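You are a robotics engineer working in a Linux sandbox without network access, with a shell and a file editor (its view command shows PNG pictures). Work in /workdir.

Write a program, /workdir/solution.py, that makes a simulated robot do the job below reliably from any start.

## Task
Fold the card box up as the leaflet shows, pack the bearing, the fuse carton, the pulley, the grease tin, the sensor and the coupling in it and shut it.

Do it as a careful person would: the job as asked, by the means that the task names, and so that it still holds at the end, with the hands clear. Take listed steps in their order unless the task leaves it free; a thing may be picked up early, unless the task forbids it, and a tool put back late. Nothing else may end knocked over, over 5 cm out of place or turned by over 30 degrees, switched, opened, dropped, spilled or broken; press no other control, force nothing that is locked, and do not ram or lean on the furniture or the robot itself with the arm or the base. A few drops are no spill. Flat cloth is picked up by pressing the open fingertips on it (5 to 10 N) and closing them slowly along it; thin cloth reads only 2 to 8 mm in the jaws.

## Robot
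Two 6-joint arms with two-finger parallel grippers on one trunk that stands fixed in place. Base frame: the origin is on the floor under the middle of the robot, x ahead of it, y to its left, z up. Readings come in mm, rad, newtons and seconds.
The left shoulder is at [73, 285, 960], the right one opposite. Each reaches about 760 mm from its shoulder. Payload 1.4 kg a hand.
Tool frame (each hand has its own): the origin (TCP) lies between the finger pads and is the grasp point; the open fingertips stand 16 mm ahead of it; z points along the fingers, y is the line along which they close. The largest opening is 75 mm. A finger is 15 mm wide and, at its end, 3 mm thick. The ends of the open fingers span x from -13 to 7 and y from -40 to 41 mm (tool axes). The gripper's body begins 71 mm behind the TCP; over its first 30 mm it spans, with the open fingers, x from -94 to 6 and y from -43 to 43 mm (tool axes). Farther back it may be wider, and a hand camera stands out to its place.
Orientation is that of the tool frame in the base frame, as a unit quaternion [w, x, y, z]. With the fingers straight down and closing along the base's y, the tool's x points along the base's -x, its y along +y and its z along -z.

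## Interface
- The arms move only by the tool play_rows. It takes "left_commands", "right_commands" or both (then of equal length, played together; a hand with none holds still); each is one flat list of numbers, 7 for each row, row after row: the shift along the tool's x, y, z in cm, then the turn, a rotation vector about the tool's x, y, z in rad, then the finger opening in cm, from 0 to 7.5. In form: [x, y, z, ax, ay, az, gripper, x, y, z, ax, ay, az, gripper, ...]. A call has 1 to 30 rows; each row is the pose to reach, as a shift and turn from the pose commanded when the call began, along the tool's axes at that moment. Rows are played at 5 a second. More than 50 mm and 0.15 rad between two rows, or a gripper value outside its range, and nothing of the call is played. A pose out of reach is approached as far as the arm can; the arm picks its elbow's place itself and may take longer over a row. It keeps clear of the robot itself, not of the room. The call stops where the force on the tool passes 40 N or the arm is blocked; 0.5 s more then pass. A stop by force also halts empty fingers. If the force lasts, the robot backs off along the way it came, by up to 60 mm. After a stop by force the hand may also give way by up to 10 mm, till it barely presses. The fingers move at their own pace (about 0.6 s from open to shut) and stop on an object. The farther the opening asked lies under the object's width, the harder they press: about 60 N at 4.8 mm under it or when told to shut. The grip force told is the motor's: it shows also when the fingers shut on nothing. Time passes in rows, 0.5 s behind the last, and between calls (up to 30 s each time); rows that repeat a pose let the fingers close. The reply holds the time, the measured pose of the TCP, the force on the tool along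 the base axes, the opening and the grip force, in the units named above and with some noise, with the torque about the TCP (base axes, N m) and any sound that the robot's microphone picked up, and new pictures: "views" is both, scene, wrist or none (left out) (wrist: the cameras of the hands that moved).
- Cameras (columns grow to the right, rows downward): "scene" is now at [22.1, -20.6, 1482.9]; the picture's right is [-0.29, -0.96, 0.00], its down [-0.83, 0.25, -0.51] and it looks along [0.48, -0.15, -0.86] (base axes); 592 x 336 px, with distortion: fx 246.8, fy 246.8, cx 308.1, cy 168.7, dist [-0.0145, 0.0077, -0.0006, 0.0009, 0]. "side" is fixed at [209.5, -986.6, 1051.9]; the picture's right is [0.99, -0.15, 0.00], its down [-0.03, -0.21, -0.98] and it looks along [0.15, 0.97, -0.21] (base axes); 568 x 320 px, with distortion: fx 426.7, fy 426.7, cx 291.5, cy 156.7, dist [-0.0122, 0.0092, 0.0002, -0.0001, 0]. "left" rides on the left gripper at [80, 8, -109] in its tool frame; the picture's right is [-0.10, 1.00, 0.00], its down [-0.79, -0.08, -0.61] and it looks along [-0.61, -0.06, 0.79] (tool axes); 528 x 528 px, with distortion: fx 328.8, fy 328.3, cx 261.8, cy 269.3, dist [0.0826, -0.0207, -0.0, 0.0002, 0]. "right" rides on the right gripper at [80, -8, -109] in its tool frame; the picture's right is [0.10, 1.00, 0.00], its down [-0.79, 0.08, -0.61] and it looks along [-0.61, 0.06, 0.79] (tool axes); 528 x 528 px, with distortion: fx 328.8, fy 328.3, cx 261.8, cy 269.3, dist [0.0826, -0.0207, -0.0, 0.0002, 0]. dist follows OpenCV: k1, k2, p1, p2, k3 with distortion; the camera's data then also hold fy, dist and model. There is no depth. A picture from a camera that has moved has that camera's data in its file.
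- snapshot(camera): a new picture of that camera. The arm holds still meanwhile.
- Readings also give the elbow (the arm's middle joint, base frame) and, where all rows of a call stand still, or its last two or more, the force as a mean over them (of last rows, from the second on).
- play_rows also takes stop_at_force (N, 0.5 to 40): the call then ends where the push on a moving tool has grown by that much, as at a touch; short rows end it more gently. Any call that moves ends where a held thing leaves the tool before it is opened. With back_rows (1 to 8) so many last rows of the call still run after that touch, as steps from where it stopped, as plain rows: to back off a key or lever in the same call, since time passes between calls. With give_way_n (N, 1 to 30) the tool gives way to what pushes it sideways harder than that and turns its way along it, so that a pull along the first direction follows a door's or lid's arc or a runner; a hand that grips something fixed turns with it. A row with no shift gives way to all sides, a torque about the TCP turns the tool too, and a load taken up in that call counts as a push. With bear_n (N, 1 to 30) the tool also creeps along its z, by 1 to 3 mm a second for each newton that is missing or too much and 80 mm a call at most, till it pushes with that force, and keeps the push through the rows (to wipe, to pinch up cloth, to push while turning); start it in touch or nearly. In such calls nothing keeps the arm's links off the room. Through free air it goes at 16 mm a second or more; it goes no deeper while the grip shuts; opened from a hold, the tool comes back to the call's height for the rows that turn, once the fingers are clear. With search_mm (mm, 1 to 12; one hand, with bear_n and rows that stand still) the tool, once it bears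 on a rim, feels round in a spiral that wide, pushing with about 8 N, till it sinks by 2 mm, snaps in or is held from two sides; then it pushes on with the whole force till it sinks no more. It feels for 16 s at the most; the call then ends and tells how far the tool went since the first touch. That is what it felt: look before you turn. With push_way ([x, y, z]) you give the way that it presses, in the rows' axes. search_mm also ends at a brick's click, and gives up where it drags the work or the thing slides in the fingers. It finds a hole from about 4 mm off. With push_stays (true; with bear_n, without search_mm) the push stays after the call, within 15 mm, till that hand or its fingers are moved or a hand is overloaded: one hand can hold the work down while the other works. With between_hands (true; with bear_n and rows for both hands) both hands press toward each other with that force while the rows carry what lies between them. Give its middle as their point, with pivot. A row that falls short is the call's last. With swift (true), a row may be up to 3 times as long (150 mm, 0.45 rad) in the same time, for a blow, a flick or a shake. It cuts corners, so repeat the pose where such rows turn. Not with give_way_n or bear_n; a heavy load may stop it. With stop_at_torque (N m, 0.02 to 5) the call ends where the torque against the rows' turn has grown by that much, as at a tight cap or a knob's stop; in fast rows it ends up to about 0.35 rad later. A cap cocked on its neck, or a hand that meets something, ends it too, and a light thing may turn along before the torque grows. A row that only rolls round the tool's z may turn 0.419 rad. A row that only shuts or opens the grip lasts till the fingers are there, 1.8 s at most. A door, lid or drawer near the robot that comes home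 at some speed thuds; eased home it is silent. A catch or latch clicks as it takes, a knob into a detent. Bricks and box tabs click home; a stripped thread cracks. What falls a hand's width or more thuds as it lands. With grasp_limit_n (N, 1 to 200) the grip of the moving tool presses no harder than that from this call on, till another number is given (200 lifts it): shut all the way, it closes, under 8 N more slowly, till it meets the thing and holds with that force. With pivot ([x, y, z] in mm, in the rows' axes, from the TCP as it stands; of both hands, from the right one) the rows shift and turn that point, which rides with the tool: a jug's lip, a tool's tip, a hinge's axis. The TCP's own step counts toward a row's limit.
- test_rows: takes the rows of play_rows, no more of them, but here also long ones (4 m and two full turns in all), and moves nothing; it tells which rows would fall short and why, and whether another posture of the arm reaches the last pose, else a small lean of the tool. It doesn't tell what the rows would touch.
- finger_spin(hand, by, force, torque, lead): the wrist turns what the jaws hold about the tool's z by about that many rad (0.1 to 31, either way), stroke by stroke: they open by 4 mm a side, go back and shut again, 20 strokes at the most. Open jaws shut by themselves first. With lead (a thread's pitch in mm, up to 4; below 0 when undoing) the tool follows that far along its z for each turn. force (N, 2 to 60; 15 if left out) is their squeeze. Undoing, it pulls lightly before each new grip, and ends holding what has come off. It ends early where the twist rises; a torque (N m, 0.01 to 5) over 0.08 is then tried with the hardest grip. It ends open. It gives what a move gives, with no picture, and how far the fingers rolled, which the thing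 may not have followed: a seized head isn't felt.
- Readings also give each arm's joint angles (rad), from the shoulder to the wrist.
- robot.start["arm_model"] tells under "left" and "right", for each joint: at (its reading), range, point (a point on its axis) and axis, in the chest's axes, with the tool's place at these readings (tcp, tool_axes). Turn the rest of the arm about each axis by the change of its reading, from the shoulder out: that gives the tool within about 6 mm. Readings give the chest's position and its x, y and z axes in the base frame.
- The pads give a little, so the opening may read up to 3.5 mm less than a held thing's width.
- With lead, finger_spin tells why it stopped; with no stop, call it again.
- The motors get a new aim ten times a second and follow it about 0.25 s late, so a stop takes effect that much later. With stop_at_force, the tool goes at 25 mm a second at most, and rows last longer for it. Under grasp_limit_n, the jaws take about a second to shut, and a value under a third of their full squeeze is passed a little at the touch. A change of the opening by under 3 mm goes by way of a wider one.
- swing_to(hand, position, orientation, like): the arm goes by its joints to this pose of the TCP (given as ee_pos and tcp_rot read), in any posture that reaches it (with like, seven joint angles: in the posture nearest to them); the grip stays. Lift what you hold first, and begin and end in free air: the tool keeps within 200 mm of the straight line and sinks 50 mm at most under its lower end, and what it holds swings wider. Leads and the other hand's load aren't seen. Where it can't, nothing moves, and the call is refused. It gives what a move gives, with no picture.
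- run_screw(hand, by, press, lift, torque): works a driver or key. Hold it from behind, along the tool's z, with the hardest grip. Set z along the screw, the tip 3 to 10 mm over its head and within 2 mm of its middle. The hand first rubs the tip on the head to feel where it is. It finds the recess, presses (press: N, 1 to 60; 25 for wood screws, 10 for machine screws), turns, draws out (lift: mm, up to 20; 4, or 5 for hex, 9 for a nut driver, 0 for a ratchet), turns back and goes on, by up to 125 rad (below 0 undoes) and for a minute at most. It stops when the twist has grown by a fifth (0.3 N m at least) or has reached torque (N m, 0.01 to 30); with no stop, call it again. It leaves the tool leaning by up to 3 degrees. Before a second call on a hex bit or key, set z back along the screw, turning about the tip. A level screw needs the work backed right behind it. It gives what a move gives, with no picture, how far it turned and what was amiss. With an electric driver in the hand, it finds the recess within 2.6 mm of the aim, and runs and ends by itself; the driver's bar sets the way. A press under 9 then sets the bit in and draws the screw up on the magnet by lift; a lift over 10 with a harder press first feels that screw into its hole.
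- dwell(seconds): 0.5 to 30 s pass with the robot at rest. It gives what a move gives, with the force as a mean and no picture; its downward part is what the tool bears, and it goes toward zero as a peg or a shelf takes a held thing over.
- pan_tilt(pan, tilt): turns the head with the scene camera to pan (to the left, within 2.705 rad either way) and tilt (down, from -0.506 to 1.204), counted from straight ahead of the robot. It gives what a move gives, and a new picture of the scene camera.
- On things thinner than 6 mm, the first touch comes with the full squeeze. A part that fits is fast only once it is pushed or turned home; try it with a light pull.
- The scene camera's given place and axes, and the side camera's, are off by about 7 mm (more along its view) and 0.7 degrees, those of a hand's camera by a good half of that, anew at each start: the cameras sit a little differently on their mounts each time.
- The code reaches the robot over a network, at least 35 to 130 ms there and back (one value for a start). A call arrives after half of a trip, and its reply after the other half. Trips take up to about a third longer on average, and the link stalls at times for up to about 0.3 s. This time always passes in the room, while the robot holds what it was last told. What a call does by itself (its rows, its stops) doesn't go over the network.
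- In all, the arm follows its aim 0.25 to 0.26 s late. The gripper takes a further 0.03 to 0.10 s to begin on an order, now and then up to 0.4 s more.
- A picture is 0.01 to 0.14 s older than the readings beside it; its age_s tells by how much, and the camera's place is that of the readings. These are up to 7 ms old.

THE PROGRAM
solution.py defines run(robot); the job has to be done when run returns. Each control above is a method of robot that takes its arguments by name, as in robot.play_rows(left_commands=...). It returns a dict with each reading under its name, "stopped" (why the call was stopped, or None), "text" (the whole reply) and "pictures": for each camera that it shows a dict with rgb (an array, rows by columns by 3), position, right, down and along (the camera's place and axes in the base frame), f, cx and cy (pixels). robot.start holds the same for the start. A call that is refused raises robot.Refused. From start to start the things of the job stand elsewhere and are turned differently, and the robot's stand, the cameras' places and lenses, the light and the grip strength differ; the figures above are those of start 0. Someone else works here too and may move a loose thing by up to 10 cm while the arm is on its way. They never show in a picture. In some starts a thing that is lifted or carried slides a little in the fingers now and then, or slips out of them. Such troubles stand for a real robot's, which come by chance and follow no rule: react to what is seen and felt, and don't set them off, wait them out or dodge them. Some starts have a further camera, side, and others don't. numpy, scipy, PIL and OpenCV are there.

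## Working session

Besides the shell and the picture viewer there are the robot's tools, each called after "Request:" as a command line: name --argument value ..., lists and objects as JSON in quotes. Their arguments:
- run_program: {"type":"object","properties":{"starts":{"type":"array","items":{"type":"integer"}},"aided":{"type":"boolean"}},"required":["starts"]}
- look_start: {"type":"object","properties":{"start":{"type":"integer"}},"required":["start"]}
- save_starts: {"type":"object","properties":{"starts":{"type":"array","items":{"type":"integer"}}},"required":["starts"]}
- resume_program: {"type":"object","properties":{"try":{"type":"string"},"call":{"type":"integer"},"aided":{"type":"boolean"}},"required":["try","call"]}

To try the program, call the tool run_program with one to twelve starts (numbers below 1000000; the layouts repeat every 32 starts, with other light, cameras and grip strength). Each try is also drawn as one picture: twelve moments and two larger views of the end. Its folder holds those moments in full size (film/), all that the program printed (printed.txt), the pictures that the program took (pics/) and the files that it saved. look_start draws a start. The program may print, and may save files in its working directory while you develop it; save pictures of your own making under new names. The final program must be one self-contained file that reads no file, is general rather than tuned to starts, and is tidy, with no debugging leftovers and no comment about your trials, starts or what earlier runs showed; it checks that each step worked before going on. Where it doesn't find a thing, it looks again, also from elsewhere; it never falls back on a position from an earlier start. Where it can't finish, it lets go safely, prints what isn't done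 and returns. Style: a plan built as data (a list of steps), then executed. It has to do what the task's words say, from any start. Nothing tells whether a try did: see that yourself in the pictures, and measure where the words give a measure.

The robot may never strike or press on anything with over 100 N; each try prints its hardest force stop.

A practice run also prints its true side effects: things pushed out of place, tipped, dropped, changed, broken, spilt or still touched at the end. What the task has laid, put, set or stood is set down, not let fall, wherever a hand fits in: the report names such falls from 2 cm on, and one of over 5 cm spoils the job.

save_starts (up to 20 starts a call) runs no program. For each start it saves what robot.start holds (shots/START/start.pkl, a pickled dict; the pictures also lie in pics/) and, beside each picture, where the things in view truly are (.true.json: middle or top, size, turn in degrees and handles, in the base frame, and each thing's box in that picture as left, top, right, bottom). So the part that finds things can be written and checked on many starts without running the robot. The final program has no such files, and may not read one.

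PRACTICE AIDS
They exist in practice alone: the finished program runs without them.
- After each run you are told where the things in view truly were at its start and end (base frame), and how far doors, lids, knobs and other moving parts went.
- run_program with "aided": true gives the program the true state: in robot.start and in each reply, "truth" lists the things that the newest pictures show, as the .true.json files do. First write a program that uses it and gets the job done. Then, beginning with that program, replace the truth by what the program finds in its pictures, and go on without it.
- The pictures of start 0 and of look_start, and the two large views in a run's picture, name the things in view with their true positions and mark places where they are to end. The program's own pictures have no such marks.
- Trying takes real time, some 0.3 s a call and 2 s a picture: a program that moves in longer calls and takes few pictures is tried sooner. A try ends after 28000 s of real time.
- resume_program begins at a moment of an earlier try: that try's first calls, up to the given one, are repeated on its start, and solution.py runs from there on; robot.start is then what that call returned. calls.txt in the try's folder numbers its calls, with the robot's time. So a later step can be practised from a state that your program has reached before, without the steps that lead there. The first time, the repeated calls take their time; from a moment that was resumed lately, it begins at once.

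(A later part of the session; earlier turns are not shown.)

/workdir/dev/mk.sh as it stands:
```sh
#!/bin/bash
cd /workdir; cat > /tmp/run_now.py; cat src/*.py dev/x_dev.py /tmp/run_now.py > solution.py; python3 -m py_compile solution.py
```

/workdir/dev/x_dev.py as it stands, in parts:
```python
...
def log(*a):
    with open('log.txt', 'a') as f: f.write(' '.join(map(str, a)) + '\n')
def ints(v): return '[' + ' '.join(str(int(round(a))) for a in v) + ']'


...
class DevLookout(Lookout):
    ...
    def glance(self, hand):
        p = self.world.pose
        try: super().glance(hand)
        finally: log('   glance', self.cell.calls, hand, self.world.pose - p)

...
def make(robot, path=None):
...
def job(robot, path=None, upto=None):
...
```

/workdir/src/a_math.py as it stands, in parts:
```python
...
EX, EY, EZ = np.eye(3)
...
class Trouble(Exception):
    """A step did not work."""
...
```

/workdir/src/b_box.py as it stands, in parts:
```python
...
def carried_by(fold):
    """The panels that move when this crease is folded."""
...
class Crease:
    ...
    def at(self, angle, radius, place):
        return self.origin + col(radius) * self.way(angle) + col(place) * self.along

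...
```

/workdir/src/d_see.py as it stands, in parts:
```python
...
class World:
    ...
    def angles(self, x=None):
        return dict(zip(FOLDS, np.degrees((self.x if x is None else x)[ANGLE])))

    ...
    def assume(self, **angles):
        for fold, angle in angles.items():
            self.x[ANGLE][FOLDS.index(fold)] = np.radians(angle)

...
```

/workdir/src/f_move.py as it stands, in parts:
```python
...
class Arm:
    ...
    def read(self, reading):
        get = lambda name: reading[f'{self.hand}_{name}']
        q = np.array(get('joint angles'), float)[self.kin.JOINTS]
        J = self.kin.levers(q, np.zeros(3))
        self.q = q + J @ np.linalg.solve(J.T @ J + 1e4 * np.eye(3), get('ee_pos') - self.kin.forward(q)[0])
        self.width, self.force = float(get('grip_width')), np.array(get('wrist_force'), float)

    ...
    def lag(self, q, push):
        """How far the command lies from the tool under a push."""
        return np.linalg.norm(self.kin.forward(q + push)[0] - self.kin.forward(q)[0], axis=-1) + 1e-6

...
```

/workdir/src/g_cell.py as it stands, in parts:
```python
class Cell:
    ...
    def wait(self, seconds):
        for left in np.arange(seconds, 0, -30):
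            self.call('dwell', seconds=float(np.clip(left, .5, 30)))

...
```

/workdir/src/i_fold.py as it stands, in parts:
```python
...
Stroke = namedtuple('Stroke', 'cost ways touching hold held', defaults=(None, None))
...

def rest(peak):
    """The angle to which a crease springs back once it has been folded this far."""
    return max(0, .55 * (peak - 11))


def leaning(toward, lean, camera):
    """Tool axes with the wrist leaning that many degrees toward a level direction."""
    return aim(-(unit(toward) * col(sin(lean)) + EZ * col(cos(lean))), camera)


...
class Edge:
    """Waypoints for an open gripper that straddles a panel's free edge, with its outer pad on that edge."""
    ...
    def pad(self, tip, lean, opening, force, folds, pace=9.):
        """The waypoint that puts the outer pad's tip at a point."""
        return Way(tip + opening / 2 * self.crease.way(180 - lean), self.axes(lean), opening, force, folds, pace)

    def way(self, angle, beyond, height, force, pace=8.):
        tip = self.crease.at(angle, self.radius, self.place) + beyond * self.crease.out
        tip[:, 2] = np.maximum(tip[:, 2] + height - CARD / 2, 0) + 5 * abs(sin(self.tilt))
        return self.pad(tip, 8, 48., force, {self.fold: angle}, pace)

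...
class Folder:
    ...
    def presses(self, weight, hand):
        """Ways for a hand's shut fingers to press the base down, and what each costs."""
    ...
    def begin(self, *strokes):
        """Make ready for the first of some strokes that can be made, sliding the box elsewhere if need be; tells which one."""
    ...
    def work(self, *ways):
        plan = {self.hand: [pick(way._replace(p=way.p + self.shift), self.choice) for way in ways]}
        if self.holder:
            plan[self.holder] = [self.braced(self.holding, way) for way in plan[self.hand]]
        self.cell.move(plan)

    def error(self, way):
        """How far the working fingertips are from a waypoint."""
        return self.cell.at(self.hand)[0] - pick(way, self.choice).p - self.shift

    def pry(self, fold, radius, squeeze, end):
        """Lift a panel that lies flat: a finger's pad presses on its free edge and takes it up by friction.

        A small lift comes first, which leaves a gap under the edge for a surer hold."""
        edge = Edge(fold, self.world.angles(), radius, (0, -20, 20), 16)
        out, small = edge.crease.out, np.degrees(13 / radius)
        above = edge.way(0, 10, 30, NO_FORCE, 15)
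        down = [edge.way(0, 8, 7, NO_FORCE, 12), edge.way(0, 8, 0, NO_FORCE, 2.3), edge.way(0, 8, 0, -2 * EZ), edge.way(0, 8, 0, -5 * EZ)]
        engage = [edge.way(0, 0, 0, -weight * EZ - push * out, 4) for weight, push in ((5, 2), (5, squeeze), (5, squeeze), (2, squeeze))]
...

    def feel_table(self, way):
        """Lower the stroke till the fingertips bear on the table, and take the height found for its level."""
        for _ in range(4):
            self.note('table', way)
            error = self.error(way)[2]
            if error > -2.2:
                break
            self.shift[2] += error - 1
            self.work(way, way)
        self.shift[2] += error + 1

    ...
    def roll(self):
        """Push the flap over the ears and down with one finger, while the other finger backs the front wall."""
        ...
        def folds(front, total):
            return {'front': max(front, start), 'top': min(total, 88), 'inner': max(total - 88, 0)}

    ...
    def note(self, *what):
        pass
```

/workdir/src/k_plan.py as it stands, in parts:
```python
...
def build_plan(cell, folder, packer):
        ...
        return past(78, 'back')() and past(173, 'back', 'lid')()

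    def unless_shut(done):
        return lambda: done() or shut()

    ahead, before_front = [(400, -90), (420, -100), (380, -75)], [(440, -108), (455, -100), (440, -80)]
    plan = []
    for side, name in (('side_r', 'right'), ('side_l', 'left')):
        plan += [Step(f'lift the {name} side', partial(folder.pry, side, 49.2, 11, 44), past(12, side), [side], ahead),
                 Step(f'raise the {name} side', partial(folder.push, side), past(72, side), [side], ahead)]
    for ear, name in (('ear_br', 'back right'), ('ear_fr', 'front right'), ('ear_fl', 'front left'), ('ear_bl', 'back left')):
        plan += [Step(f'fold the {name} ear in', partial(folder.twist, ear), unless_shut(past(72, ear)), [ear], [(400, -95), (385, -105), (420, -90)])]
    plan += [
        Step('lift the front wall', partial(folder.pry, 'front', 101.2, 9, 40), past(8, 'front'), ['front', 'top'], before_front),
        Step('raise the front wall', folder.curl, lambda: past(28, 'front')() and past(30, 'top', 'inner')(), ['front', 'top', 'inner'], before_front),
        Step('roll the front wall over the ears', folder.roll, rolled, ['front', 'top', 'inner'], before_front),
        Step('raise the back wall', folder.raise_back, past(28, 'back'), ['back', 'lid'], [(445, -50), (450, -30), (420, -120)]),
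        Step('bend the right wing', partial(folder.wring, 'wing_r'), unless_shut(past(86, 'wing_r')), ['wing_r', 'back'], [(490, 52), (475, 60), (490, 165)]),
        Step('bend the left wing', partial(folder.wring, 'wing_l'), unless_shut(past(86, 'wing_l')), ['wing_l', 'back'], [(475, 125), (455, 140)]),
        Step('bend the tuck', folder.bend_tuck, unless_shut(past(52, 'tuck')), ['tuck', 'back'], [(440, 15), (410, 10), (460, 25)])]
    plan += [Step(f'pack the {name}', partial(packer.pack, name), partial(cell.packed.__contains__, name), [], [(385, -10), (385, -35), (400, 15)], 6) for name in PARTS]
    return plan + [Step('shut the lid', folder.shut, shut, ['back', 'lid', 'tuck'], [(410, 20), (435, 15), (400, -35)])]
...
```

```bash
cd /workdir; cat > /tmp/ed.py <<'EOF'
import re
s = open('src/i_fold.py').read()
a, b = s.index('    def pry('), s.index('    def feel_table')
s = s[:a] + '''    def pry(self, fold, radius, squeeze, lifts, end=28):
        """Lift a panel that lies flat: a finger's pad presses on its free edge, turns with it, and takes it up by friction."""
        edge = Edge(fold, self.world.angles(), radius, (0, -20, 20), 16)
        out, along = edge.crease.out, edge.crease.along

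        def way(angle, beyond, height, up=0., push=0., pace=8.):
            return edge.way(angle, beyond, height, up * EZ - push * out, pace, 7 - angle)

        def in_line(hand):
            cost, press, touching = self.presses(20, hand)
            return cost + abs(press.p @ along) / 30, press, touching

        above = way(0, 10, 30, pace=20)
        down = [way(0, 8, 7, pace=12), way(0, 8, 0, pace=2.3), way(0, 8, 0, -2), way(0, 8, 0, -5)]
        engage = [way(0, 0, 0, up, push, 4) for up, push in ((-5, 2), (-5, squeeze + 2), (-5, squeeze + 2), (-3, squeeze))]
        lift = [way(angle, 0, 0, np.interp(angle * radius, (0, 440), (.3, 2)), squeeze) for angle in end * np.linspace(0, 1, 11) ** 1.25]
        leave = [way(end * .6, 0, 0, 0, 3), way(5, 3, 0), way(0, 14, 6), above]
        self.begin(Stroke(edge.cost, [above, *down, *engage, *lift, *leave], [*carried_by(fold), 'base'], in_line))
        for _ in range(6):
            self.work(*down)
            self.feel_table(down[-1])
            self.work(*engage, *lift)
            self.note('pry', lift[-1])
            if self.error(lift[-1]) @ out < -30:
                self.work(*(way(0, beyond, 20 + radius / 2, pace=20) for beyond in (-35, 15)), above)
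                self.lookout.glance(self.hand)
                continue
            self.cell.wait(5)
            self.work(*leave)
            self.world.assume(**{fold: self.world.angles()[fold] + 9})
            if not (lifts := lifts - 1):
                return
        raise Trouble(f'the edge of the {fold} keeps slipping')

''' + s[b:]
s = s.replace('''    def way(self, angle, beyond, height, force, pace=8.):''', '''    def way(self, angle, beyond, height, force, pace=8., lean=8):''').replace('''return self.pad(tip, 8, 48., force, {self.fold: angle}, pace)''', '''return self.pad(tip, lean, 48., force, {self.fold: angle}, pace)''')
a, b = s.index('def rest(peak)'), s.index('def leaning')
s = s[:a] + s[b:]
open('src/i_fold.py', 'w').write(s)
s = open('src/k_plan.py').read()
s = s.replace("side, 49.2, 11, 44)", "side, 49.2, 12, 2)").replace("'front', 101.2, 9, 40)", "'front', 101.2, 7, 1)")
open('src/k_plan.py', 'w').write(s)
EOF
python3 /tmp/ed.py; grep -n "rest(" src/*.py
cat > /tmp/r.py <<'EOF'


def run(robot):
    job(robot, '/workdir/runs/061_start30/state_453.pkl')
EOF
dev/mk.sh < /tmp/r.py
cat > dev/lg.sh <<'EOF'
#!/bin/bash
# compact log of a run: dev/lg.sh [run prefix] [from line]
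cd /workdir; for d in $(ls -d runs/${1:-$(ls runs | tail -1 | cut -c1-3)}*); do echo "--- $d"; grep -v "settle\|glance\|station\| table at" $d/log.txt | sed 's/side_[rl]:[789][0-9]\(([789][0-9])\)\?//g; s/ear_..:[89][0-9]\(([789][0-9])\)\?//g; s/ 74[12] / /; s/the commanded pose is now the measured one//; s/(the readings are from after the stop)//' | tr -s ' ' | cut -c1-170 | tail -n +${2:-1}; tail -5 $d/printed.txt | cut -c1-200; done; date
EOF
chmod +x dev/lg.sh
```

```text
(no output)
```

Request:
resume_program --try "061_start30" --call 453 --aided true

```text
start 30: the program ran to its end; ended at 1846 s after 249 calls; force stops 0; side effects: none; picture: runs/069_start30/film.png
truly, at the start (base frame, mm): card box middle [422.0, 59.0, 741.0], turned -92.0 degrees; bearing middle [550.0, -186.0, 752.0], turned 177.0 degrees; card box inside top [424.0, 59.0, 743.0], turned -92.0 degrees; fuse carton middle [461.0, -174.0, 753.0], turned 168.0 degrees; pulley middle [539.0, -265.0, 754.0], turned 172.0 degrees; grease tin middle [450.0, -253.0, 753.0], turned -176.0 degrees; sensor middle [524.0, -344.0, 753.0], turned 175.0 degrees; coupling middle [439.0, -332.0, 755.0], turned 172.0 degrees; card box inner wall middle [265.0, 65.0, 741.0], turned to 0.0 degrees (shut 90.0, open 0.0); card box wall top middle [293.0, 64.0, 741.0], turned to -0.0 degrees (shut 90.0, open 0.0); card box front wall middle [321.0, 63.0, 741.0], turned to -0.0 degrees (shut 90.0, open 0.0); card box right front ear middle [316.0, -53.0, 741.0], turned to -0.0 degrees (shut 90.0, open 0.0); card box right side middle [418.0, -57.0, 741.0], turned to 0.0 degrees (shut 90.0, open 0.0); card box left front ear middle [323.0, 179.0, 741.0], turned to -0.0 degrees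 (shut 90.0, open 0.0); spares tray middle [495.0, -259.0, 746.0], turned 172.0 degrees; card box left side middle [426.0, 176.0, 741.0], turned to 0.0 degrees (shut 90.0, open 0.0)
truly, at the end (base frame, mm): card box middle [423.0, 103.0, 741.0], turned -105.0 degrees; bearing middle [550.0, -186.0, 752.0], turned 177.0 degrees; card box inside top [425.0, 102.0, 743.0], turned -105.0 degrees; fuse carton middle [461.0, -174.0, 753.0], turned 168.0 degrees; pulley middle [539.0, -265.0, 754.0], turned 172.0 degrees; grease tin middle [450.0, -253.0, 753.0], turned -176.0 degrees; sensor middle [524.0, -344.0, 753.0], turned 175.0 degrees; coupling middle [439.0, -332.0, 755.0], turned 172.0 degrees; card box left front ear middle [366.0, 186.0, 769.0], turned to 83.5 degrees (shut 90.0, open 0.0)
truly, parts that move: card box inner wall turns from 90 (shut) to 0 (open) degrees: 0 at the start, -1.5 to 93.6 on the way, 48.2 at the end; card box wall top turns from 90 (shut) to 0 (open) degrees: -0 at the start, -1.4 to 118.2 on the way, 63.6 at the end; card box front wall turns from 90 (shut) to 0 (open) degrees: -0 at the start, -0 to 91.4 on the way, 40.8 at the end; card box right front ear turns from 90 (shut) to 0 (open) degrees: -0 at the start, -0 to 115.8 on the way, 81.4 at the end; card box right side turns from 90 (shut) to 0 (open) degrees: 0 at the start, 0 to 92 on the way, 82.4 at the end; card box left front ear turns from 90 (shut) to 0 (open) degrees: -0 at the start, -0 to 113.9 on the way, 83.5 at the end; card box left side turns from 90 (shut) to 0 (open) degrees: 0 at the start, 0 to 90.4 on the way, 83.4 at the end; card box right back ear turns from 90 (shut) to 0 (open) degrees: 85.8 at the start, 85.3 to 85.8 on the way, 85.3 at the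 end
FAILED could not roll the front wall over the ears 702 1845.5
```

```bash
cd /workdir; dev/lg.sh
```

```text
--- runs/069_start30
== lift the front wall
> 453 left p [-20 -164 34] z [17 12 -98] x [98 -2 17] hold [0 22 4] [-29 -12 -95] [33 -94 2] -20
 464 pry at [-19 -97 51] err [1 47 9] felt [1 2 -2] w 47.8 hold [9 -10 -6] front:2 box [431 92 -106 0]
 468 pry at [-19 -106 49] err [1 38 7] felt [1 3 -1] w 47.8 hold [10 -10 -6] front:3 box [432 92 -106 0]
 472 pry at [-22 -89 47] err [-2 54 5] felt [1 0 0] w 47.8 hold [10 -10 -8] front:4 box [432 92 -106 0]
 476 pry at [-19 -90 48] err [1 53 6] felt [1 1 1] w 47.8 hold [10 -10 -6] front:5 box [432 92 -106 0]
 480 pry at [-19 -135 50] err [1 8 8] felt [1 6 0] w 48.2 hold [9 -9 -6] inner:11 top:12 front:25 box [432 91 -106 0]
SURVEY 492 t 1219 cpu 9 [433 93 -106] [ 0.8 2.3 -0.2] front:8(9) lying 6 packed 0
== raise the front wall
> 492 left p [-15 -162 46] z [62 11 -78] x [-79 9 -61] hold [54 22 4] [-29 -12 -95] [87 -45 -21] -20
## raise the front wall: the box is not where it was
SURVEY 505 t 1252 cpu 19 [425 155 -110] [-1.6 2.8 -0.1] front:8(9) wing_l:23 lying 6 packed 0
== raise the front wall
> 505 left p [-15 -162 47] z [50 12 -86] x [-87 7 -50] hold [54 0 5] [-32 -36 -88] [93 -31 -21] -20
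 518 around at [-11 -80 54] err [4 6 -1] felt [-1 2 0] w 14.4 hold [9 -5 -6] top:2 front:78 box [427 152 -110 0]
 519 grasp at [-11 -81 54] err [4 3 4] felt [-1 2 0] w 2.4 hold [9 -5 -6] front:83 box [427 152 -110 0]
 520 curl at [-11 -75 55] err [4 3 -1] felt [-1 2 3] w 2.2 hold [9 -5 -5] top:8 inner:2 front:91 box [427 152 -110 0]
 521 curl at [-12 -81 54] err [3 11 1] felt [-1 -3 -1] w 2.4 hold [10 -2 -5] top:19 inner:4 front:85 box [427 152 -110 0]
 522 curl at [-12 -105 45] err [3 4 4] felt [0 -4 -4] w 2.4 hold [10 -4 -6] top:56 inner:5 front:54 box [427 152 -110 0]
 523 curl at [-12 -117 30] err [3 2 6] felt [0 -3 -7] w 2.4 hold [10 -4 -6] inner:6 top:85 front:32 box [427 152 -110 0]
 524 curl at [-12 -117 25] err [3 5 14] felt [0 -3 -12] w 2.2 hold [9 -5 -6] inner:7 top:93 front:26 box [427 152 -110 0]
 526 curl at [-11 -112 38] err [4 1 1] felt [-1 0 1] w 2.4 hold [10 -4 -6] inner:2 top:73 front:41 box [426 152 -110 0]
 527 curl at [-13 -90 100] err [2 1 1] felt [0 0 1] w 26.4 hold [10 -4 -6] top:55 front:41 box [426 152 -110 0]
SURVEY 537 t 1328 cpu 29 [428 154 -110] [ 0.8 2. -0.2] front:41(41) top:41(55) inner:18(2) lying 6 packed 0
== roll the front wall over the ears
> 537 right p [100 0 85] z [-27 0 -96] x [0 -100 0]
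 542 pinched at [102 -6 34] err [2 -6 3] felt [1 0 1] w 2.2 front:41 top:55 box [426 151 -110 0]
 543 slid at [150 -1 34] err [3 -2 3] felt [0 0 0] w 2.2 front:41 top:55 box [413 106 -110 0]
## roll the front wall over the ears: the box had to be slid to a better place
SURVEY 552 t 1390 cpu 151 [415 107 -110] [1.9 1.3 0.4] ear_fr:78(81) front:41(41) top:26(55) inner:38(2) lying 6 packed 0
== roll the front wall over the ears
> 552 left p [-12 -143 101] z [62 32 -72] x [-79 25 -56] hold [54 0 5] [-38 15 -91] [34 -89 -29] -18
 561 rock -8 at [-12 -49 56] err [0 17 37] felt [5 2 -21] w 2.4 hold [9 -7 -6] inner:7 top:82 front:90 ear_fl:102 ear_fr:115 box [416 100 -112 0]
 562 rock -14 at [-11 -48 55] err [1 18 37] felt [5 0 -22] w 2.2 hold [9 -7 -6] inner:7 top:82 front:91 ear_fl:102 ear_fr:115 box [416 100 -113 0]
 563 rock -20 at [-11 -48 55] err [1 18 37] felt [4 -1 -20] w 2.2 hold [8 -7 -6] inner:8 top:82 front:91 ear_fr:116 ear_fl:102 box [416 100 -113 0]
 564 rock -26 at [-1 -58 55] err [11 8 37] felt [1 -1 -15] w 1.9 hold [8 -7 -6] inner:6 top:83 front:91 ear_fr:116 ear_fl:102 box [416 100 -113 0]
 565 rock 0 at [0 -119 18] err [12 -53 -1] felt [-2 6 -7] w 1.9 hold [8 -7 -6] inner:4 top:111 front:6 box [416 100 -113 0]
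 566 rock -14 at [-1 -115 23] err [11 -49 4] felt [-3 7 -3] w 1.9 hold [8 -6 -6] inner:4 top:117 front:13 box [417 99 -113 0]
 567 rock -22 at [0 -111 28] err [12 -45 9] felt [-3 7 -3] w 1.9 hold [8 -6 -6] inner:4 top:118 front:20 box [417 99 -113 0]
 568 rock -28 at [0 -108 32] err [12 -42 13] felt [-3 8 -3] w 1.9 hold [8 -6 -6] inner:4 top:118 front:26 box [417 99 -114 0]
SURVEY 579 t 1451 cpu 160 [454 98 -118] [ 1.7 1.5 -0.1] ear_fr:79(81) front:33(34) top:47(67) inner:26(2) lying 6 packed 0
== roll the front wall over the ears
> 579 right p [97 0 86] z [-18 0 -98] x [0 -100 0]
 584 pinched at [100 -4 28] err [3 -4 -3] felt [1 0 2] w 2.2 front:33 top:67 box [451 94 -118 0]
 585 slid at [93 36 29] err [4 -2 -3] felt [0 0 2] w 2.2 front:33 top:67 box [454 93 -96 0]
## roll the front wall over the ears: the box had to be slid to a better place
SURVEY 594 t 1508 cpu 187 [456 94 -96] [1.6 1.5 0.2] ear_fr:78(81) front:33(33) top:33(67) inner:44(2) lying 6 packed 0
== roll the front wall over the ears
> 594 left p [-12 -143 94] z [62 32 -72] x [-79 25 -56] hold [18 22 5] [-56 -11 -82] [71 -58 -41] -18
 605 rock -8 at [-6 -49 53] err [6 17 35] felt [5 2 -20] w 4.3 hold [5 6 -5] inner:4 top:92 front:90 ear_fl:110 ear_fr:112 box [462 86 -97 0]
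 606 rock -14 at [-6 -48 53] err [6 18 34] felt [4 1 -17] w 3.1 hold [5 6 -5] inner:4 top:92 front:90 ear_fl:110 ear_fr:112 box [462 86 -97 0]
 607 rock -20 at [-7 -48 53] err [5 18 34] felt [3 0 -17] w 2.9 hold [5 6 -5] inner:4 top:92 front:90 ear_fl:110 ear_fr:112 box [462 86 -97 0]
 608 rock -26 at [3 -41 52] err [15 25 34] felt [1 -2 -16] w 2.9 hold [5 5 -5] inner:5 top:92 front:90 ear_fl:110 ear_fr:112 box [462 86 -97 0]
 609 rock 0 at [2 -20 43] err [14 46 24] felt [-2 -3 -6] w 3.4 hold [5 5 -5] inner:6 top:95 front:71 box [462 86 -97 0]
 610 rock -14 at [4 -33 28] err [16 33 10] felt [-3 -2 -4] w 3.4 hold [5 5 -5] inner:8 front:58 top:102 box [462 86 -97 0]
 611 rock -22 at [5 -36 25] err [17 30 6] felt [-3 -2 -4] w 3.6 hold [5 5 -5] inner:8 front:58 top:102 box [462 86 -97 0]
 612 rock -28 at [6 -39 23] err [18 27 5] felt [-3 -1 -3] w 3.6 hold [5 5 -5] inner:9 front:58 top:101 box [462 86 -97 0]
SURVEY 623 t 1587 cpu 210 [464 87 -97] [ 2.3 1.4 -0.2] ear_fr:79(81) front:38(38) top:48(53) inner:5(-2) lying 6 packed 0
== roll the front wall over the ears
> 623 left p [-12 -152 97] z [62 32 -72] x [-79 25 -56] hold [18 22 5] [-56 -11 -82] [71 -58 -41] -18
## roll the front wall over the ears: the box is not where it was
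SURVEY 636 t 1645 cpu 355 [440 162 -97] [ 1.5 2. -0.4] ear_fl:73(75) front:39(39) top:42(53) inner:12(-2) lying 6 packed 0
== roll the front wall over the ears
> 636 left p [-12 -151 98] z [50 35 -79] x [-87 20 -46] hold [36 22 5] [-54 -18 -82] [77 -48 -41] -18
## roll the front wall over the ears: the box is not where it was
SURVEY 650 t 1680 cpu 364 [434 234 -104] [2.5 2.3 0.4] ear_fl:73(75) front:40(40) top:40(53) inner:15(-1) lying 6 packed 0
== roll the front wall over the ears
> 650 left p [96 0 86] z [-13 26 -96] x [-4 -97 -26]
 655 pinched at [97 5 32] err [1 5 0] felt [0 0 -2] w 2.2 front:40 top:53 box [430 231 -103 0]
 656 slid at [224 49 35] err [1 3 3] felt [0 0 -2] w 2.2 front:40 top:53 box [444 97 743 -103 1]
## roll the front wall over the ears: the box had to be slid to a better place
SURVEY 665 t 1738 cpu 391 [447 99 -103] [ 2.9 1.6 -0.4] ear_fr:79(81) ear_fl:68(75) front:39(40) top:27(53) inner:32(-1) lying 6 packed 0
== fold the front left ear in
## fold the front left ear in: there is no place for the box where the arms can do it
SURVEY 672 t 1762 cpu 401 [446 99 -103] [ 1.9 2.2 -0.2] ear_fr:74(81) ear_fl:74(75) front:41(40) top:34(53) inner:18(-1) lying 6 packed 0
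== roll the front wall over the ears
> 672 right p [12 -150 100] z [-62 32 -72] x [79 25 -56] hold [-54 22 5] [42 -11 -90] [-79 -53 -31] -18
 683 rock -8 at [14 -72 50] err [2 -6 32] felt [-9 3 -14] w 7.0 hold [0 2 -2] top:75 inner:94 front:90 box [445 98 -103 0]
 684 rock -14 at [15 -72 49] err [3 -6 31] felt [-8 2 -13] w 6.5 hold [0 2 -2] top:75 inner:93 front:90 box [445 98 -103 0]
 lag left [-16 19 -55] 61 0.11 [-1 105 32 -55 77 -25] [0 0 1] 1
 lag right [3 -4 -11] 12 0.05 [8 13 6 -11 55 -12] [2 1 -2] 1
 !! 685 ['stopped in row 1 (right hand): the held thing left the tool; ']
 686 rock -20 at [18 -57 12] err [6 9 -6] felt [0 0 -3] w 4.1 hold [-1 1 -2] inner:61 front:87 top:76 box [423 103 -105 0]
 687 rock -26 at [15 -53 17] err [3 13 -1] felt [3 -1 1] w 4.1 hold [-1 0 -2] inner:54 front:84 top:71 box [423 103 -105 0]
 688 rock 0 at [14 -45 26] err [2 21 8] felt [1 -2 -2] w 3.8 hold [-1 0 -2] inner:54 front:81 top:66 box [423 103 -105 0]
 689 rock -14 at [13 -51 24] err [1 15 6] felt [2 -1 -1] w 3.8 hold [-1 0 -2] inner:54 front:80 top:64 box [423 103 -105 0]
 690 rock -22 at [17 -54 18] err [5 12 0] felt [2 -1 1] w 4.1 hold [-1 0 -2] inner:49 front:53 top:63 box [423 103 -105 0]
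 691 rock -28 at [18 -55 14] err [6 11 -4] felt [2 0 1] w 4.1 hold [-1 0 -2] inner:49 front:52 top:63 box [423 103 -105 0]
SURVEY 702 t 1846 cpu 429 [424 105 -105] [ 1. 2. -0.1] ear_fr:76(81) ear_fl:74(84) front:41(41) top:56(64) inner:59(48) lying 6 packed 0
FAILED could not roll the front wall over the ears
FAILED could not roll the front wall over the ears 702 1845.5
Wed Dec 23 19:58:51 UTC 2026
```

```bash
cd /workdir; grep -l "click" runs/*/log.txt runs/*/printed.txt 2>/dev/null | tr '\n' ' '; for r in $(grep -l "click" runs/*/log.txt runs/*/printed.txt 2>/dev/null | tail -3); do echo "--- $r"; grep -B16 -A2 "click" $r | cut -c1-190 | head -30; done; grep station runs/069*/log.txt | cut -c1-250
```

```text
runs/039_start30/printed.txt runs/040_start30/printed.txt --- runs/039_start30/printed.txt
> roll the front wall: left cost 0.32 p [ -12 -138   57] z [ 34  38 -86] x [-94  14 -31] hold [36  0  5] [-43 -20 -88] [ 72 -66 -21] 4.1s
   !! 184 ['stopped in row 27 (left hand): the held thing left the tool; the commanded pose is now the measured one']
   stop: [('left', array([ 1.9, -0.5,  1.9]), array([ 0.3,  2.3, -5.5]), 30.0), ('right', array([-3.6, -1.5,  0.6]), array([  1.7,  -0.7, -16.6]), 0.0)]
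   !! 185 ['stopped in row 2 (left hand): the held thing left the tool; the commanded pose is now the measured one']
   stop: [('left', array([ 1.9, -0.4,  1.8]), array([ 0.2,  2.1, -5.3]), 30.0), ('right', array([-0.6, -0.1, -0.2]), array([  1.4,  -0.9, -17.2]), 0.0)]
   !! 187 ['stopped in row 2 (left hand): the held thing left the tool; the commanded pose is now the measured one']
   stop: [('left', array([-1.4,  0.3,  2.2]), array([ 0.1,  3.1, -0.5]), 25.2), ('right', array([-1.8, -0.8, -0.3]), array([  2.2,  -1.6, -16.9]), 0.0)]
 188 over 7.1 left at [ -9.6 -62.3  26.6] err [2.4 4.7 7.1] felt [ 0.3  2.6 -1.9] w 23.0 {ear_fl: 90, ear_fr: 90, front: 90, inner: 55, side_l: 91, side_r: 91, top: 98} box [433, 91, 741] -8
 189 over 51.0 left at [ -9.2 -64.3  27.5] err [2.8 3.7 8. ] felt [ 0.5  2.4 -0.9] w 16.8 {ear_fl: 93, ear_fr: 93, front: 91, inner: 81, side_l: 90, side_r: 91, top: 82} box [434, 91, 741] -
 190 over 50.6 left at [ -9.8 -67.   28.4] err [2.2 2.  8.9] felt [ 1.2  4.  -5.7] w 9.6 {ear_fl: 90, ear_fr: 90, front: 90, inner: 108, side_l: 88, side_r: 88, top: 70} box [434, 91, 741] -
 191 over 51.0 left at [ -9.3 -68.3  27.3] err [2.7 4.7 7.8] felt [ 0.2  2.6 -1.5] w 9.1 {ear_fl: 90, ear_fr: 90, front: 90, inner: 108, side_l: 88, side_r: 88, top: 70} box [434, 91, 741] -
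 192 over 51.2 left at [-10.  -69.3  26.5] err [2.  3.7 7. ] felt [-0.1  2.4  1.8] w 9.8 {ear_fl: 90, ear_fr: 90, front: 91, inner: 106, side_l: 88, side_r: 88, top: 75} box [434, 91, 741] -
   !! 193 ['heard: click, click']
 193 over 51.0 left at [-10.1 -69.2  26.4] err [1.9 3.8 6.9] felt [-0.2  2.8  3.7] w 13.2 {ear_fl: 90, ear_fr: 90, front: 91, inner: 100, side_l: 89, side_r: 89, top: 80} box [435, 90, 741] 
 194 over 41.9 left at [ -8.9 -66.7  27.2] err [3.1 6.3 7.7] felt [ 0.9  2.7 -3.3] w 8.6 {ear_fl: 90, ear_fr: 90, front: 90, inner: 112, side_l: 88, side_r: 88, top: 68} box [435, 90, 741] -
--- runs/040_start30/printed.txt
> roll the front wall: left cost 0.56 p [ -12 -138   57] z [ 50  35 -79] x [-87  20 -46] hold [36 22  5] [-57  -7 -82] [ 67 -62 -41] 5.3s
 186 over left at [-12.5 -68.4  23.7] err [-0.5 -2.4  5.2] felt [ 1.   2.6 -2.4] w 25.2 {ear_fl: 92, ear_fr: 92, front: 91, inner: 59, side_l: 91, side_r: 90, top: 98} box [429, 90, 741] -89
 187 rock -8 left at [-13.3 -73.   25.3] err [-1.3 -2.   6.8] felt [ 1.2  2.2 -1. ] w 10.8 {ear_fl: 90, ear_fr: 90, front: 90, inner: 111, side_l: 91, side_r: 90, top: 69} box [430, 90, 741]
 188 rock -8 left at [-12.8 -73.1  25.4] err [-0.8 -2.1  6.9] felt [ 1.   2.2 -0.6] w 10.3 {ear_fl: 90, ear_fr: 90, front: 90, inner: 111, side_l: 90, side_r: 90, top: 69} box [430, 90, 741]
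 189 rock 0 left at [-13.2 -71.   25.6] err [-1.2  0.   7.1] felt [ 2.5  3.4 -6.7] w 8.2 {ear_fl: 90, ear_fr: 90, front: 90, inner: 119, side_l: 90, side_r: 90, top: 60} box [430, 90, 741] -
 190 rock -12 left at [-13.3 -74.1  24.6] err [-1.3 -3.1  6.1] felt [-0.1  2.6  2.8] w 12.2 {ear_fl: 90, ear_fr: 90, front: 90, inner: 104, side_l: 91, side_r: 90, top: 76} box [430, 90, 742
   !! 191 ['heard: click, click']
 191 rock -20 left at [-14.  -73.3  28.7] err [-2.  -2.3 10.2] felt [0.3 3.1 3. ] w 14.9 {back: 2, ear_fl: 90, ear_fr: 90, front: 91, inner: 96, side_l: 91, side_r: 90, top: 84} box [431, 90
 192 open left at [ -8.5 -72.2  26.4] err [3.5 1.1 7.9] felt [ 0.1  0.1 -0.1] w 24.0 {ear_fl: 90, ear_fr: 90, front: 90, inner: 96, side_l: 91, side_r: 90, top: 83} box [431, 89, 741] -90 0
 193 open left at [-10.2 -76.4  18.7] err [ 1.8 -1.1  0.2] felt [-1.  -0.5  1.8] w 24.0 {ear_fl: 90, ear_fr: 90, front: 89, inner: 96, side_l: 91, side_r: 90, top: 83} box [431, 89, 741] -90
 194 open left at [-13.2 -76.7  64.6] err [-1.2 -1.4 -1.9] felt [-0.4 -0.2  1.3] w 24.0 {ear_fl: 90, ear_fr: 90, front: 90, inner: 96, side_l: 91, side_r: 90, top: 83} box [431, 89, 741] -90
 195 seat left at [-14.7 -74.4  54.6] err [-2.7 -0.1  0.1] felt [ 0.3  0.  -3.2] w 0.0 {ear_fl: 90, ear_fr: 90, front: 90, inner: 96, side_l: 91, side_r: 90, top: 83} box [431, 89, 741] -90 
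 196 seat left at [-15.3 -74.   53.8] err [-3.3  0.3 -0.7] felt [ 0.4 -0.1 -7.8] w 0.0 {ear_fl: 90, ear_fr: 90, front: 90, inner: 96, side_l: 91, side_r: 90, top: 83} box [431, 89, 741] -90 
 197 seat left at [-15.1 -75.2  52.7] err [-3.1 -0.9 -1.8] felt [  0.1  -0.2 -13. ] w 0.0 {ear_fl: 90, ear_fr: 90, front: 90, inner: 96, side_l: 91, side_r: 90, top: 83} box [431, 89, 741] -
 198 seat left at [-15.4 -76.   52.2] err [-3.4 -1.7 -2.3] felt [  0.   -0.2 -16.9] w 0.0 {ear_fl: 90, ear_fr: 90, front: 90, inner: 96, side_l: 91, side_r: 90, top: 83} box [431, 89, 741] -
 199 off left at [-14.9 -73.1  83.1] err [-2.9  1.2 28.6] felt [ 0.2 -0.1 -0.3] w 0.0 {ear_fl: 90, ear_fr: 90, front: 90, inner: 96, side_l: 91, side_r: 90, top: 83} box [431, 89, 741] -90 0
heard: click, click
MARK 200 rolled t 739.4 {ear_fl: 90, ear_fr: 90, front: 90, inner: 96, side_r: 90, top: 83} box [431, 89, 741] -90 0
MARK 204 front t 748.6 {ear_fl: 90, front: 90, inner: 96, side_l: 91, top: 83} box [431, 89, 741] -90 0
  station [430 94 -106]2.0 1 2.6s
  station [433 93 -106]2.1 1 5.5s
  station [425 155 -110]2.3 1 4.3s
  station [428 154 -110]inf [443 94 -80]2.5 [443 94 -110]3.1 [443 139 -110]inf [443 139 -80]2.5 [458 94 -95]2.5 [443 49 -80]2.6 [458 139 -95]2.5 [443 184 -110]inf [443 184 -80]2.7 [458 49 -95]2.5 [443 124 -118]inf 41 118.1s
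  station [415 107 -110]2.3 1 3.1s
  station [454 98 -118]inf [439 98 -111]3.1 [439 98 -81]2.8 [454 98 -96]2.7 [439 53 -81]2.9 5 23.0s
  station [456 94 -96]2.7 [441 94 -81]2.8 [456 94 -103]2.6 [456 94 -96]2.7 4 18.6s
  station [464 87 -97]2.7 [449 87 -97]2.4 [434 87 -82]2.8 [434 87 -105]2.6 [464 87 -105]1.9 [449 132 -97]2.4 [434 132 -82]2.8 [434 42 -82]2.9 [434 132 -105]inf [464 42 -97]2.4 [479 87 -97]2.7 [464 132 -105]3.1 41 139.6s
  station [440 162 -97]2.5 1 3.6s
  station [434 234 -104]inf [434 99 -81]2.8 [434 99 -111]inf [449 99 -104]1.9 [434 144 -81]2.9 5 21.8s
  station [447 99 -103]inf [402 84 -96]inf [402 129 -96]inf [432 84 -88]inf [372 99 -103]inf [417 39 -88]inf [432 129 -88]inf [387 114 -111]inf [402 174 -96]inf [372 144 -103]inf [387 159 -111]inf [402 84 -81]inf 41 6.1s
  station [446 99 -103]2.9 [446 84 -81]2.8 [446 99 -111]3.1 [461 84 -103]2.5 4 22.4s
```

```bash
cd /workdir; awk '/    def roll\(/{p=1} p&&/    def /&&!/def roll/&&/^    def /{exit} p' runs/040_start30/solution.py; grep -n "roll the front" -B14 -A8 runs/040_start30/printed.txt | cut -c1-220 | head -40; sed -n 1,60p src/c_shape.py | grep -n "FINGER" | head; grep -n "TIP =" src/*.py
```

```text
    def roll(self):
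        """Push the flap over the ears and down with one finger, while the other finger backs the front wall."""
        angles = self.world.angles()
        edge = Edge('front', angles, 0, (0, -12, 12), 45)
        crease, start, bent = edge.crease, angles['front'], angles['top'] + angles['inner']

        def on_flap(front, total, radius):
            hinge = crease.at(front, 49.2, edge.place) + 6.8 * crease.way(front + min(total, 88))
            return hinge + radius * crease.way(front + total) - CARD / 2 * crease.way(front + total + 90)

        def folds(front, total):
            return {'front': max(front, start), 'top': min(total, 88), 'inner': max(total - 88, 0)}

        def pushing(front, total, force):
            tip = on_flap(front, total, 26) - 3 * crease.way(front + total + 90) - 54 * crease.way(156)
            return edge.pad(tip, 24, 54., vec(0, *force), folds(front, total))

        def rolling(front, total, height, force):
            back = crease.at(front, height, edge.place) - CARD / 2 * crease.way(front + 90)
            _, y, z = (on_flap(front, total, 33) - back)[0]
            return edge.pad(back, np.degrees(np.arctan2(z, y)), np.hypot(y, z), vec(0, *force), folds(front, total), 6.)

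        rise = [pushing(start - 8, bent, (0, 0)), pushing(start, bent, (0, 0)), pushing(62, bent + 5, (1, -.5)),
                pushing(76, bent + 12, (2, -1.5)), pushing(86, max(bent + 15, 66), (2, -4))]
        above = rise[0]._replace(p=rise[0].p + 50 * EZ, pace=15)
        def squeezing(lean, gap, grip, height=17, down=0.):
            p = crease.at(90, height, edge.place) + (gap - CARD) / 2 * EY
            return Way(p, edge.axes(lean), grip, vec(0, 2, -down), folds(90, 180), 6.)

        over = [rolling(*row) for row in ((88, 85, 35, (2, -6)), (89, 105, 29, (2, -8)), (89, 125, 24, (2, -7)), (90, 145, 20, (2, -4)))]
        rock = [squeezing(-8, 24, 24.), squeezing(-22, 14, 24.), squeezing(0, 10, 24.), squeezing(0, 10, 24., 65)._replace(force=NO_FORCE, pace=15)]
        self.begin(edge.cost, [above, *rise, *over, *rock], ['front', 'top', 'inner', 'ear_fr', 'ear_fl'], 18, 'roll the front wall')
        self.work(*rise, *over, rock[0])
        arm = self.cell.arms[self.hand]
        self.note('over', rock[0])
        self.cell.heard = ''
        for lean in (-8, -8, 0, -12, -20, -26):
            w = squeezing(lean, 14, 3.)
            self.work(w)
            self.note(f"rock {lean}", w)
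            if 'click' in self.cell.heard:
                break
        self.shift[1] = self.error(w)[1]
        for w in squeezing(lean, 14, 24.), rock[2], rock[3]:
            self.work(w._replace(force=NO_FORCE))
            self.note('open', w)
        seat = squeezing(0, 12, 0., 53)._replace(force=NO_FORCE, pace=3)
        self.work(rock[3]._replace(grip=0.), seat._replace(p=seat.p + 4 * EZ), seat, seat._replace(force=-3 * EZ))
        self.note('seat', seat)
        for force in (8, 14, 18):
            self.work(seat._replace(force=-force * EZ))
            self.note('seat', seat)
        self.work(seat, seat._replace(p=seat.p + 30 * EZ, pace=12))
        self.note('off', seat)

1:> roll the front wall: left cost 0.56 p [ -12 -138   57] z [ 50  35 -79] x [-87  20 -46] hold [36 22  5] [-57  -7 -82] [ 67 -62 -41] 5.3s
2- 186 over left at [-12.5 -68.4  23.7] err [-0.5 -2.4  5.2] felt [ 1.   2.6 -2.4] w 25.2 {ear_fl: 92, ear_fr: 92, front: 91, inner: 59, side_l: 91, side_r: 90, top: 98} box [429, 90, 741] -89 0
3- 187 rock -8 left at [-13.3 -73.   25.3] err [-1.3 -2.   6.8] felt [ 1.2  2.2 -1. ] w 10.8 {ear_fl: 90, ear_fr: 90, front: 90, inner: 111, side_l: 91, side_r: 90, top: 69} box [430, 90, 741] -90 0
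4- 188 rock -8 left at [-12.8 -73.1  25.4] err [-0.8 -2.1  6.9] felt [ 1.   2.2 -0.6] w 10.3 {ear_fl: 90, ear_fr: 90, front: 90, inner: 111, side_l: 90, side_r: 90, top: 69} box [430, 90, 741] -89 0
5- 189 rock 0 left at [-13.2 -71.   25.6] err [-1.2  0.   7.1] felt [ 2.5  3.4 -6.7] w 8.2 {ear_fl: 90, ear_fr: 90, front: 90, inner: 119, side_l: 90, side_r: 90, top: 60} box [430, 90, 741] -89 0
6- 190 rock -12 left at [-13.3 -74.1  24.6] err [-1.3 -3.1  6.1] felt [-0.1  2.6  2.8] w 12.2 {ear_fl: 90, ear_fr: 90, front: 90, inner: 104, side_l: 91, side_r: 90, top: 76} box [430, 90, 742] -90 0
7-   !! 191 ['heard: click, click']
8- 191 rock -20 left at [-14.  -73.3  28.7] err [-2.  -2.3 10.2] felt [0.3 3.1 3. ] w 14.9 {back: 2, ear_fl: 90, ear_fr: 90, front: 91, inner: 96, side_l: 91, side_r: 90, top: 84} box [431, 90, 744] -90 2
9- 192 open left at [ -8.5 -72.2  26.4] err [3.5 1.1 7.9] felt [ 0.1  0.1 -0.1] w 24.0 {ear_fl: 90, ear_fr: 90, front: 90, inner: 96, side_l: 91, side_r: 90, top: 83} box [431, 89, 741] -90 0
16:FINGER = _finger()
31:    finger = FINGER + [0, width / 2, 0, 0]
src/a_math.py:17:TIP = np.array([1.0, 0.0, 16.0])    # middle of the shut fingertips, tool frame (mm)
```

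```bash
cd /workdir; cat src/c_shape.py | head -50; ls runs/069_start30/film runs/069_start30/pics | head -40; sed -n 1,5p runs/069_start30/calls.txt; grep -c . runs/069_start30/calls.txt
```

```text
# ---------------------------------------------------------------------------------------------
# The robot's shape, as spheres (x, y, z, radius)
# ---------------------------------------------------------------------------------------------
def _finger():
    """One finger, a flat fin; y counts outward from its pad."""
    balls = []
    for height, reach, thick in ((1.5, 3, 3), (7, 10, 4), (14, 17, 5), (22, 26, 6.5), (31, 36, 8.5),
                                 (42, 48, 12), (54, 70, 16), (67, 86, 22)):
        for x in np.linspace(6.5 - thick / 2, -reach, 2 + int(reach / max(thick, 9))):
            balls.append((x, thick / 2, TIP[2] - height, thick / 2))
    return np.array(balls)


FINGER = _finger()
PALM = np.array([(x, y, -81, 15) for x in (-82, -57, -32, -7) for y in (-31, -10, 10, 31)]
                + [(-44, 0, z, 31) for z in (-100, -125, -150, -175)] + [(-84, 0, -95, 18)]
                + [(x, 0, -109, 9) for x in (0, 20, 40, 60)] + [(84, 0, -113, 22)], float)
PLATE = (vec(-100, -460, 838), vec(172, 460, 895))   # the slab that the arms stand on
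NOTHING = vec(0, 0, -1e4, 1)


def placed(balls, p, R):
    """Spheres moved by one pose, or by each of many."""
    centres = balls[..., :3] @ inv(R) + p[..., None, :]
    return np.concatenate([centres, np.broadcast_to(balls[..., 3:], (*centres.shape[:-1], 1))], -1)


def fingers(width):
    finger = FINGER + [0, width / 2, 0, 0]
    return np.vstack([finger, finger * [1, -1, 1, 1]])


def body(kin, q, width):
    """Spheres of a whole arm: the fingers first, then the rest of the hand, the wrist and the links."""
    p, R, points, axes = kin.chain(q)
    _, shoulder, elbow, knuckle, wrist, _ = np.moveaxis(points, -2, 0)
    out = kin.side * axes[..., 4, :]
    arm = [(wrist, 38), (wrist + 42 * out, 37), (wrist + 78 * out, 37), (knuckle, 46), (elbow, 62)]
    arm += [(knuckle + (elbow - knuckle) * t, 44) for t in (.15, .3, .45, .6, .8)]
    arm += [(elbow + (shoulder - elbow) * t, 46) for t in (.25, .5, .75, 1)]
    arm = np.stack([vec(*np.moveaxis(centre, -1, 0), radius) for centre, radius in arm], -2)
    return np.concatenate([placed(np.vstack([fingers(width), PALM]), p, R), arm], -2)


def thinned(balls):
    """One flat list of spheres, without those that nearly repeat another."""
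    balls = balls.reshape(-1, 4)
    cells = np.round(balls / vec(*[np.maximum(balls[:, 3] / 3, 6)] * 3, 3))
runs/069_start30/film:
00_1120s.png
01_1204s.png
02_1232s.png
03_1303s.png
04_1374s.png
05_1435s.png
06_1571s.png
07_1623s.png
08_1657s.png
09_1721s.png
10_1747s.png
11_1846s.png

runs/069_start30/pics:
516_right.json
516_right.png
521_left.json
521_left.png
525_left.json
525_left.png
529_left.json
529_left.png
533_left.json
533_left.png
537_left.json
537_left.png
546_scene.json
546_scene.png
548_left.json
548_left.png
551_right.json
551_right.png
556_right.json
556_right.png
557_scene.json
557_scene.png
559_scene.json
559_scene.png
561_left.json
1 3.4 s play_rows
2 5.8 s play_rows
3 7.0 s pan_tilt
4 7.0 s snapshot
5 13.9 s play_rows
702
```

```bash
cd /workdir; cat >> dev/x_dev.py <<'EOF'


def stepwise(f):
    c = f.cell
    def work(*ways):
        for w in ways:
            Folder.work(f, w); a = c.arms[f.hand]; P, R = c.at(f.hand); y = R[:, 1] * np.sign(R[1, 1] + 1e-9) * a.width / 2
            f.note(f'tips {ints((P - y)[1:])}{ints((P + y)[1:])} lag {a.lag(a.q, a.told - a.q):.0f} want {ints(w.folds.values())}', w)
    f.work = work
EOF
cat > /tmp/r.py <<'EOF'


def run(robot):
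    c, l, f, p, plan = make(robot, '/workdir/runs/069_start30/state_552.pkl')
    stepwise(f)
    f.roll()
EOF
dev/mk.sh < /tmp/r.py
```

```text
(no output)
```

Request:
resume_program --try "069_start30" --call 552 --aided true

```text
start 30: the program ran to its end; ended at 1434 s after 30 calls; force stops 0; side effects: spares is still touched; spares inner is still touched; picture: runs/070_start30/film.png
truly, at the start (base frame, mm): card box middle [422.0, 59.0, 741.0], turned -92.0 degrees; bearing middle [550.0, -186.0, 752.0], turned 177.0 degrees; card box inside top [424.0, 59.0, 743.0], turned -92.0 degrees; fuse carton middle [461.0, -174.0, 753.0], turned 168.0 degrees; pulley middle [539.0, -265.0, 754.0], turned 172.0 degrees; grease tin middle [450.0, -253.0, 753.0], turned -176.0 degrees; sensor middle [524.0, -344.0, 753.0], turned 175.0 degrees; coupling middle [439.0, -332.0, 755.0], turned 172.0 degrees; card box inner wall middle [265.0, 65.0, 741.0], turned to 0.0 degrees (shut 90.0, open 0.0); card box wall top middle [293.0, 64.0, 741.0], turned to -0.0 degrees (shut 90.0, open 0.0); card box front wall middle [321.0, 63.0, 741.0], turned to -0.0 degrees (shut 90.0, open 0.0); card box right front ear middle [316.0, -53.0, 741.0], turned to -0.0 degrees (shut 90.0, open 0.0); card box right side middle [418.0, -57.0, 741.0], turned to 0.0 degrees (shut 90.0, open 0.0); card box left front ear middle [323.0, 179.0, 741.0], turned to -0.0 degrees (shut 90.0, open 0.0); spares tray middle [495.0, -259.0, 746.0], turned 172.0 degrees; card box left side middle [426.0, 176.0, 741.0], turned to 0.0 degrees (shut 90.0, open 0.0)
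truly, at the end (base frame, mm): card box middle [422.0, 91.0, 741.0], turned -117.0 degrees; bearing middle [550.0, -187.0, 752.0], turned 177.0 degrees; card box inside top [423.0, 90.0, 743.0], turned -117.0 degrees; fuse carton middle [461.0, -174.0, 753.0], turned 168.0 degrees; coupling middle [439.0, -333.0, 755.0], turned 172.0 degrees; card box inner wall middle [343.0, 131.0, 797.0], turned to 1.8 degrees (shut 90.0, open 0.0); card box right side middle [378.0, 7.0, 766.0], turned to 81.7 degrees (shut 90.0, open 0.0); card box wall top middle [325.0, 141.0, 779.0], turned to 90.5 degrees (shut 90.0, open 0.0); card box front wall middle [338.0, 134.0, 759.0], turned to 45.7 degrees (shut 90.0, open 0.0); card box left front ear middle [384.0, 184.0, 769.0], turned to 83.5 degrees (shut 90.0, open 0.0); card box right front ear middle [322.0, 68.0, 770.0], turned to 81.4 degrees (shut 90.0, open 0.0); card box right back ear middle [457.0, -4.0, 770.0], turned to 85.6 degrees (shut 90.0, open 0.0); card box back wall middle [511.0, 45.0, 741.0], turned to 0.1 degrees (shut 90.0, open 0.0); card box left side middle [465.0, 175.0, 766.0], turned to 83.4 degrees (shut 90.0, open 0.0); card box left back ear middle [520.0, 116.0, 769.0], turned to 84.6 degrees (shut 90.0, open 0.0); card box right lid wing middle [551.0, -95.0, 742.0], turned to 0.1 degrees (shut 90.0, open 0.0)
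truly, parts that move: card box inner wall turns from 90 (shut) to 0 (open) degrees: 0 at the start, -9.6 to 10.6 on the way, 1.8 at the end; card box wall top turns from 90 (shut) to 0 (open) degrees: -0 at the start, -1.4 to 132.4 on the way, 90.5 at the end; card box front wall turns from 90 (shut) to 0 (open) degrees: -0 at the start, -0.1 to 93.5 on the way, 45.7 at the end; card box right front ear turns from 90 (shut) to 0 (open) degrees: -0 at the start, -0 to 114.9 on the way, 81.4 at the end; card box right side turns from 90 (shut) to 0 (open) degrees: 0 at the start, 0 to 90.9 on the way, 81.7 at the end; card box left front ear turns from 90 (shut) to 0 (open) degrees: -0 at the start, -0 to 117.6 on the way, 83.5 at the end; card box left side turns from 90 (shut) to 0 (open) degrees: 0 at the start, 0 to 87.9 on the way, 83.4 at the end; card box right back ear turns from 90 (shut) to 0 (open) degrees: 85.8 at the start, 85.6 to 85.8 on the way, 85.6 at the end
```

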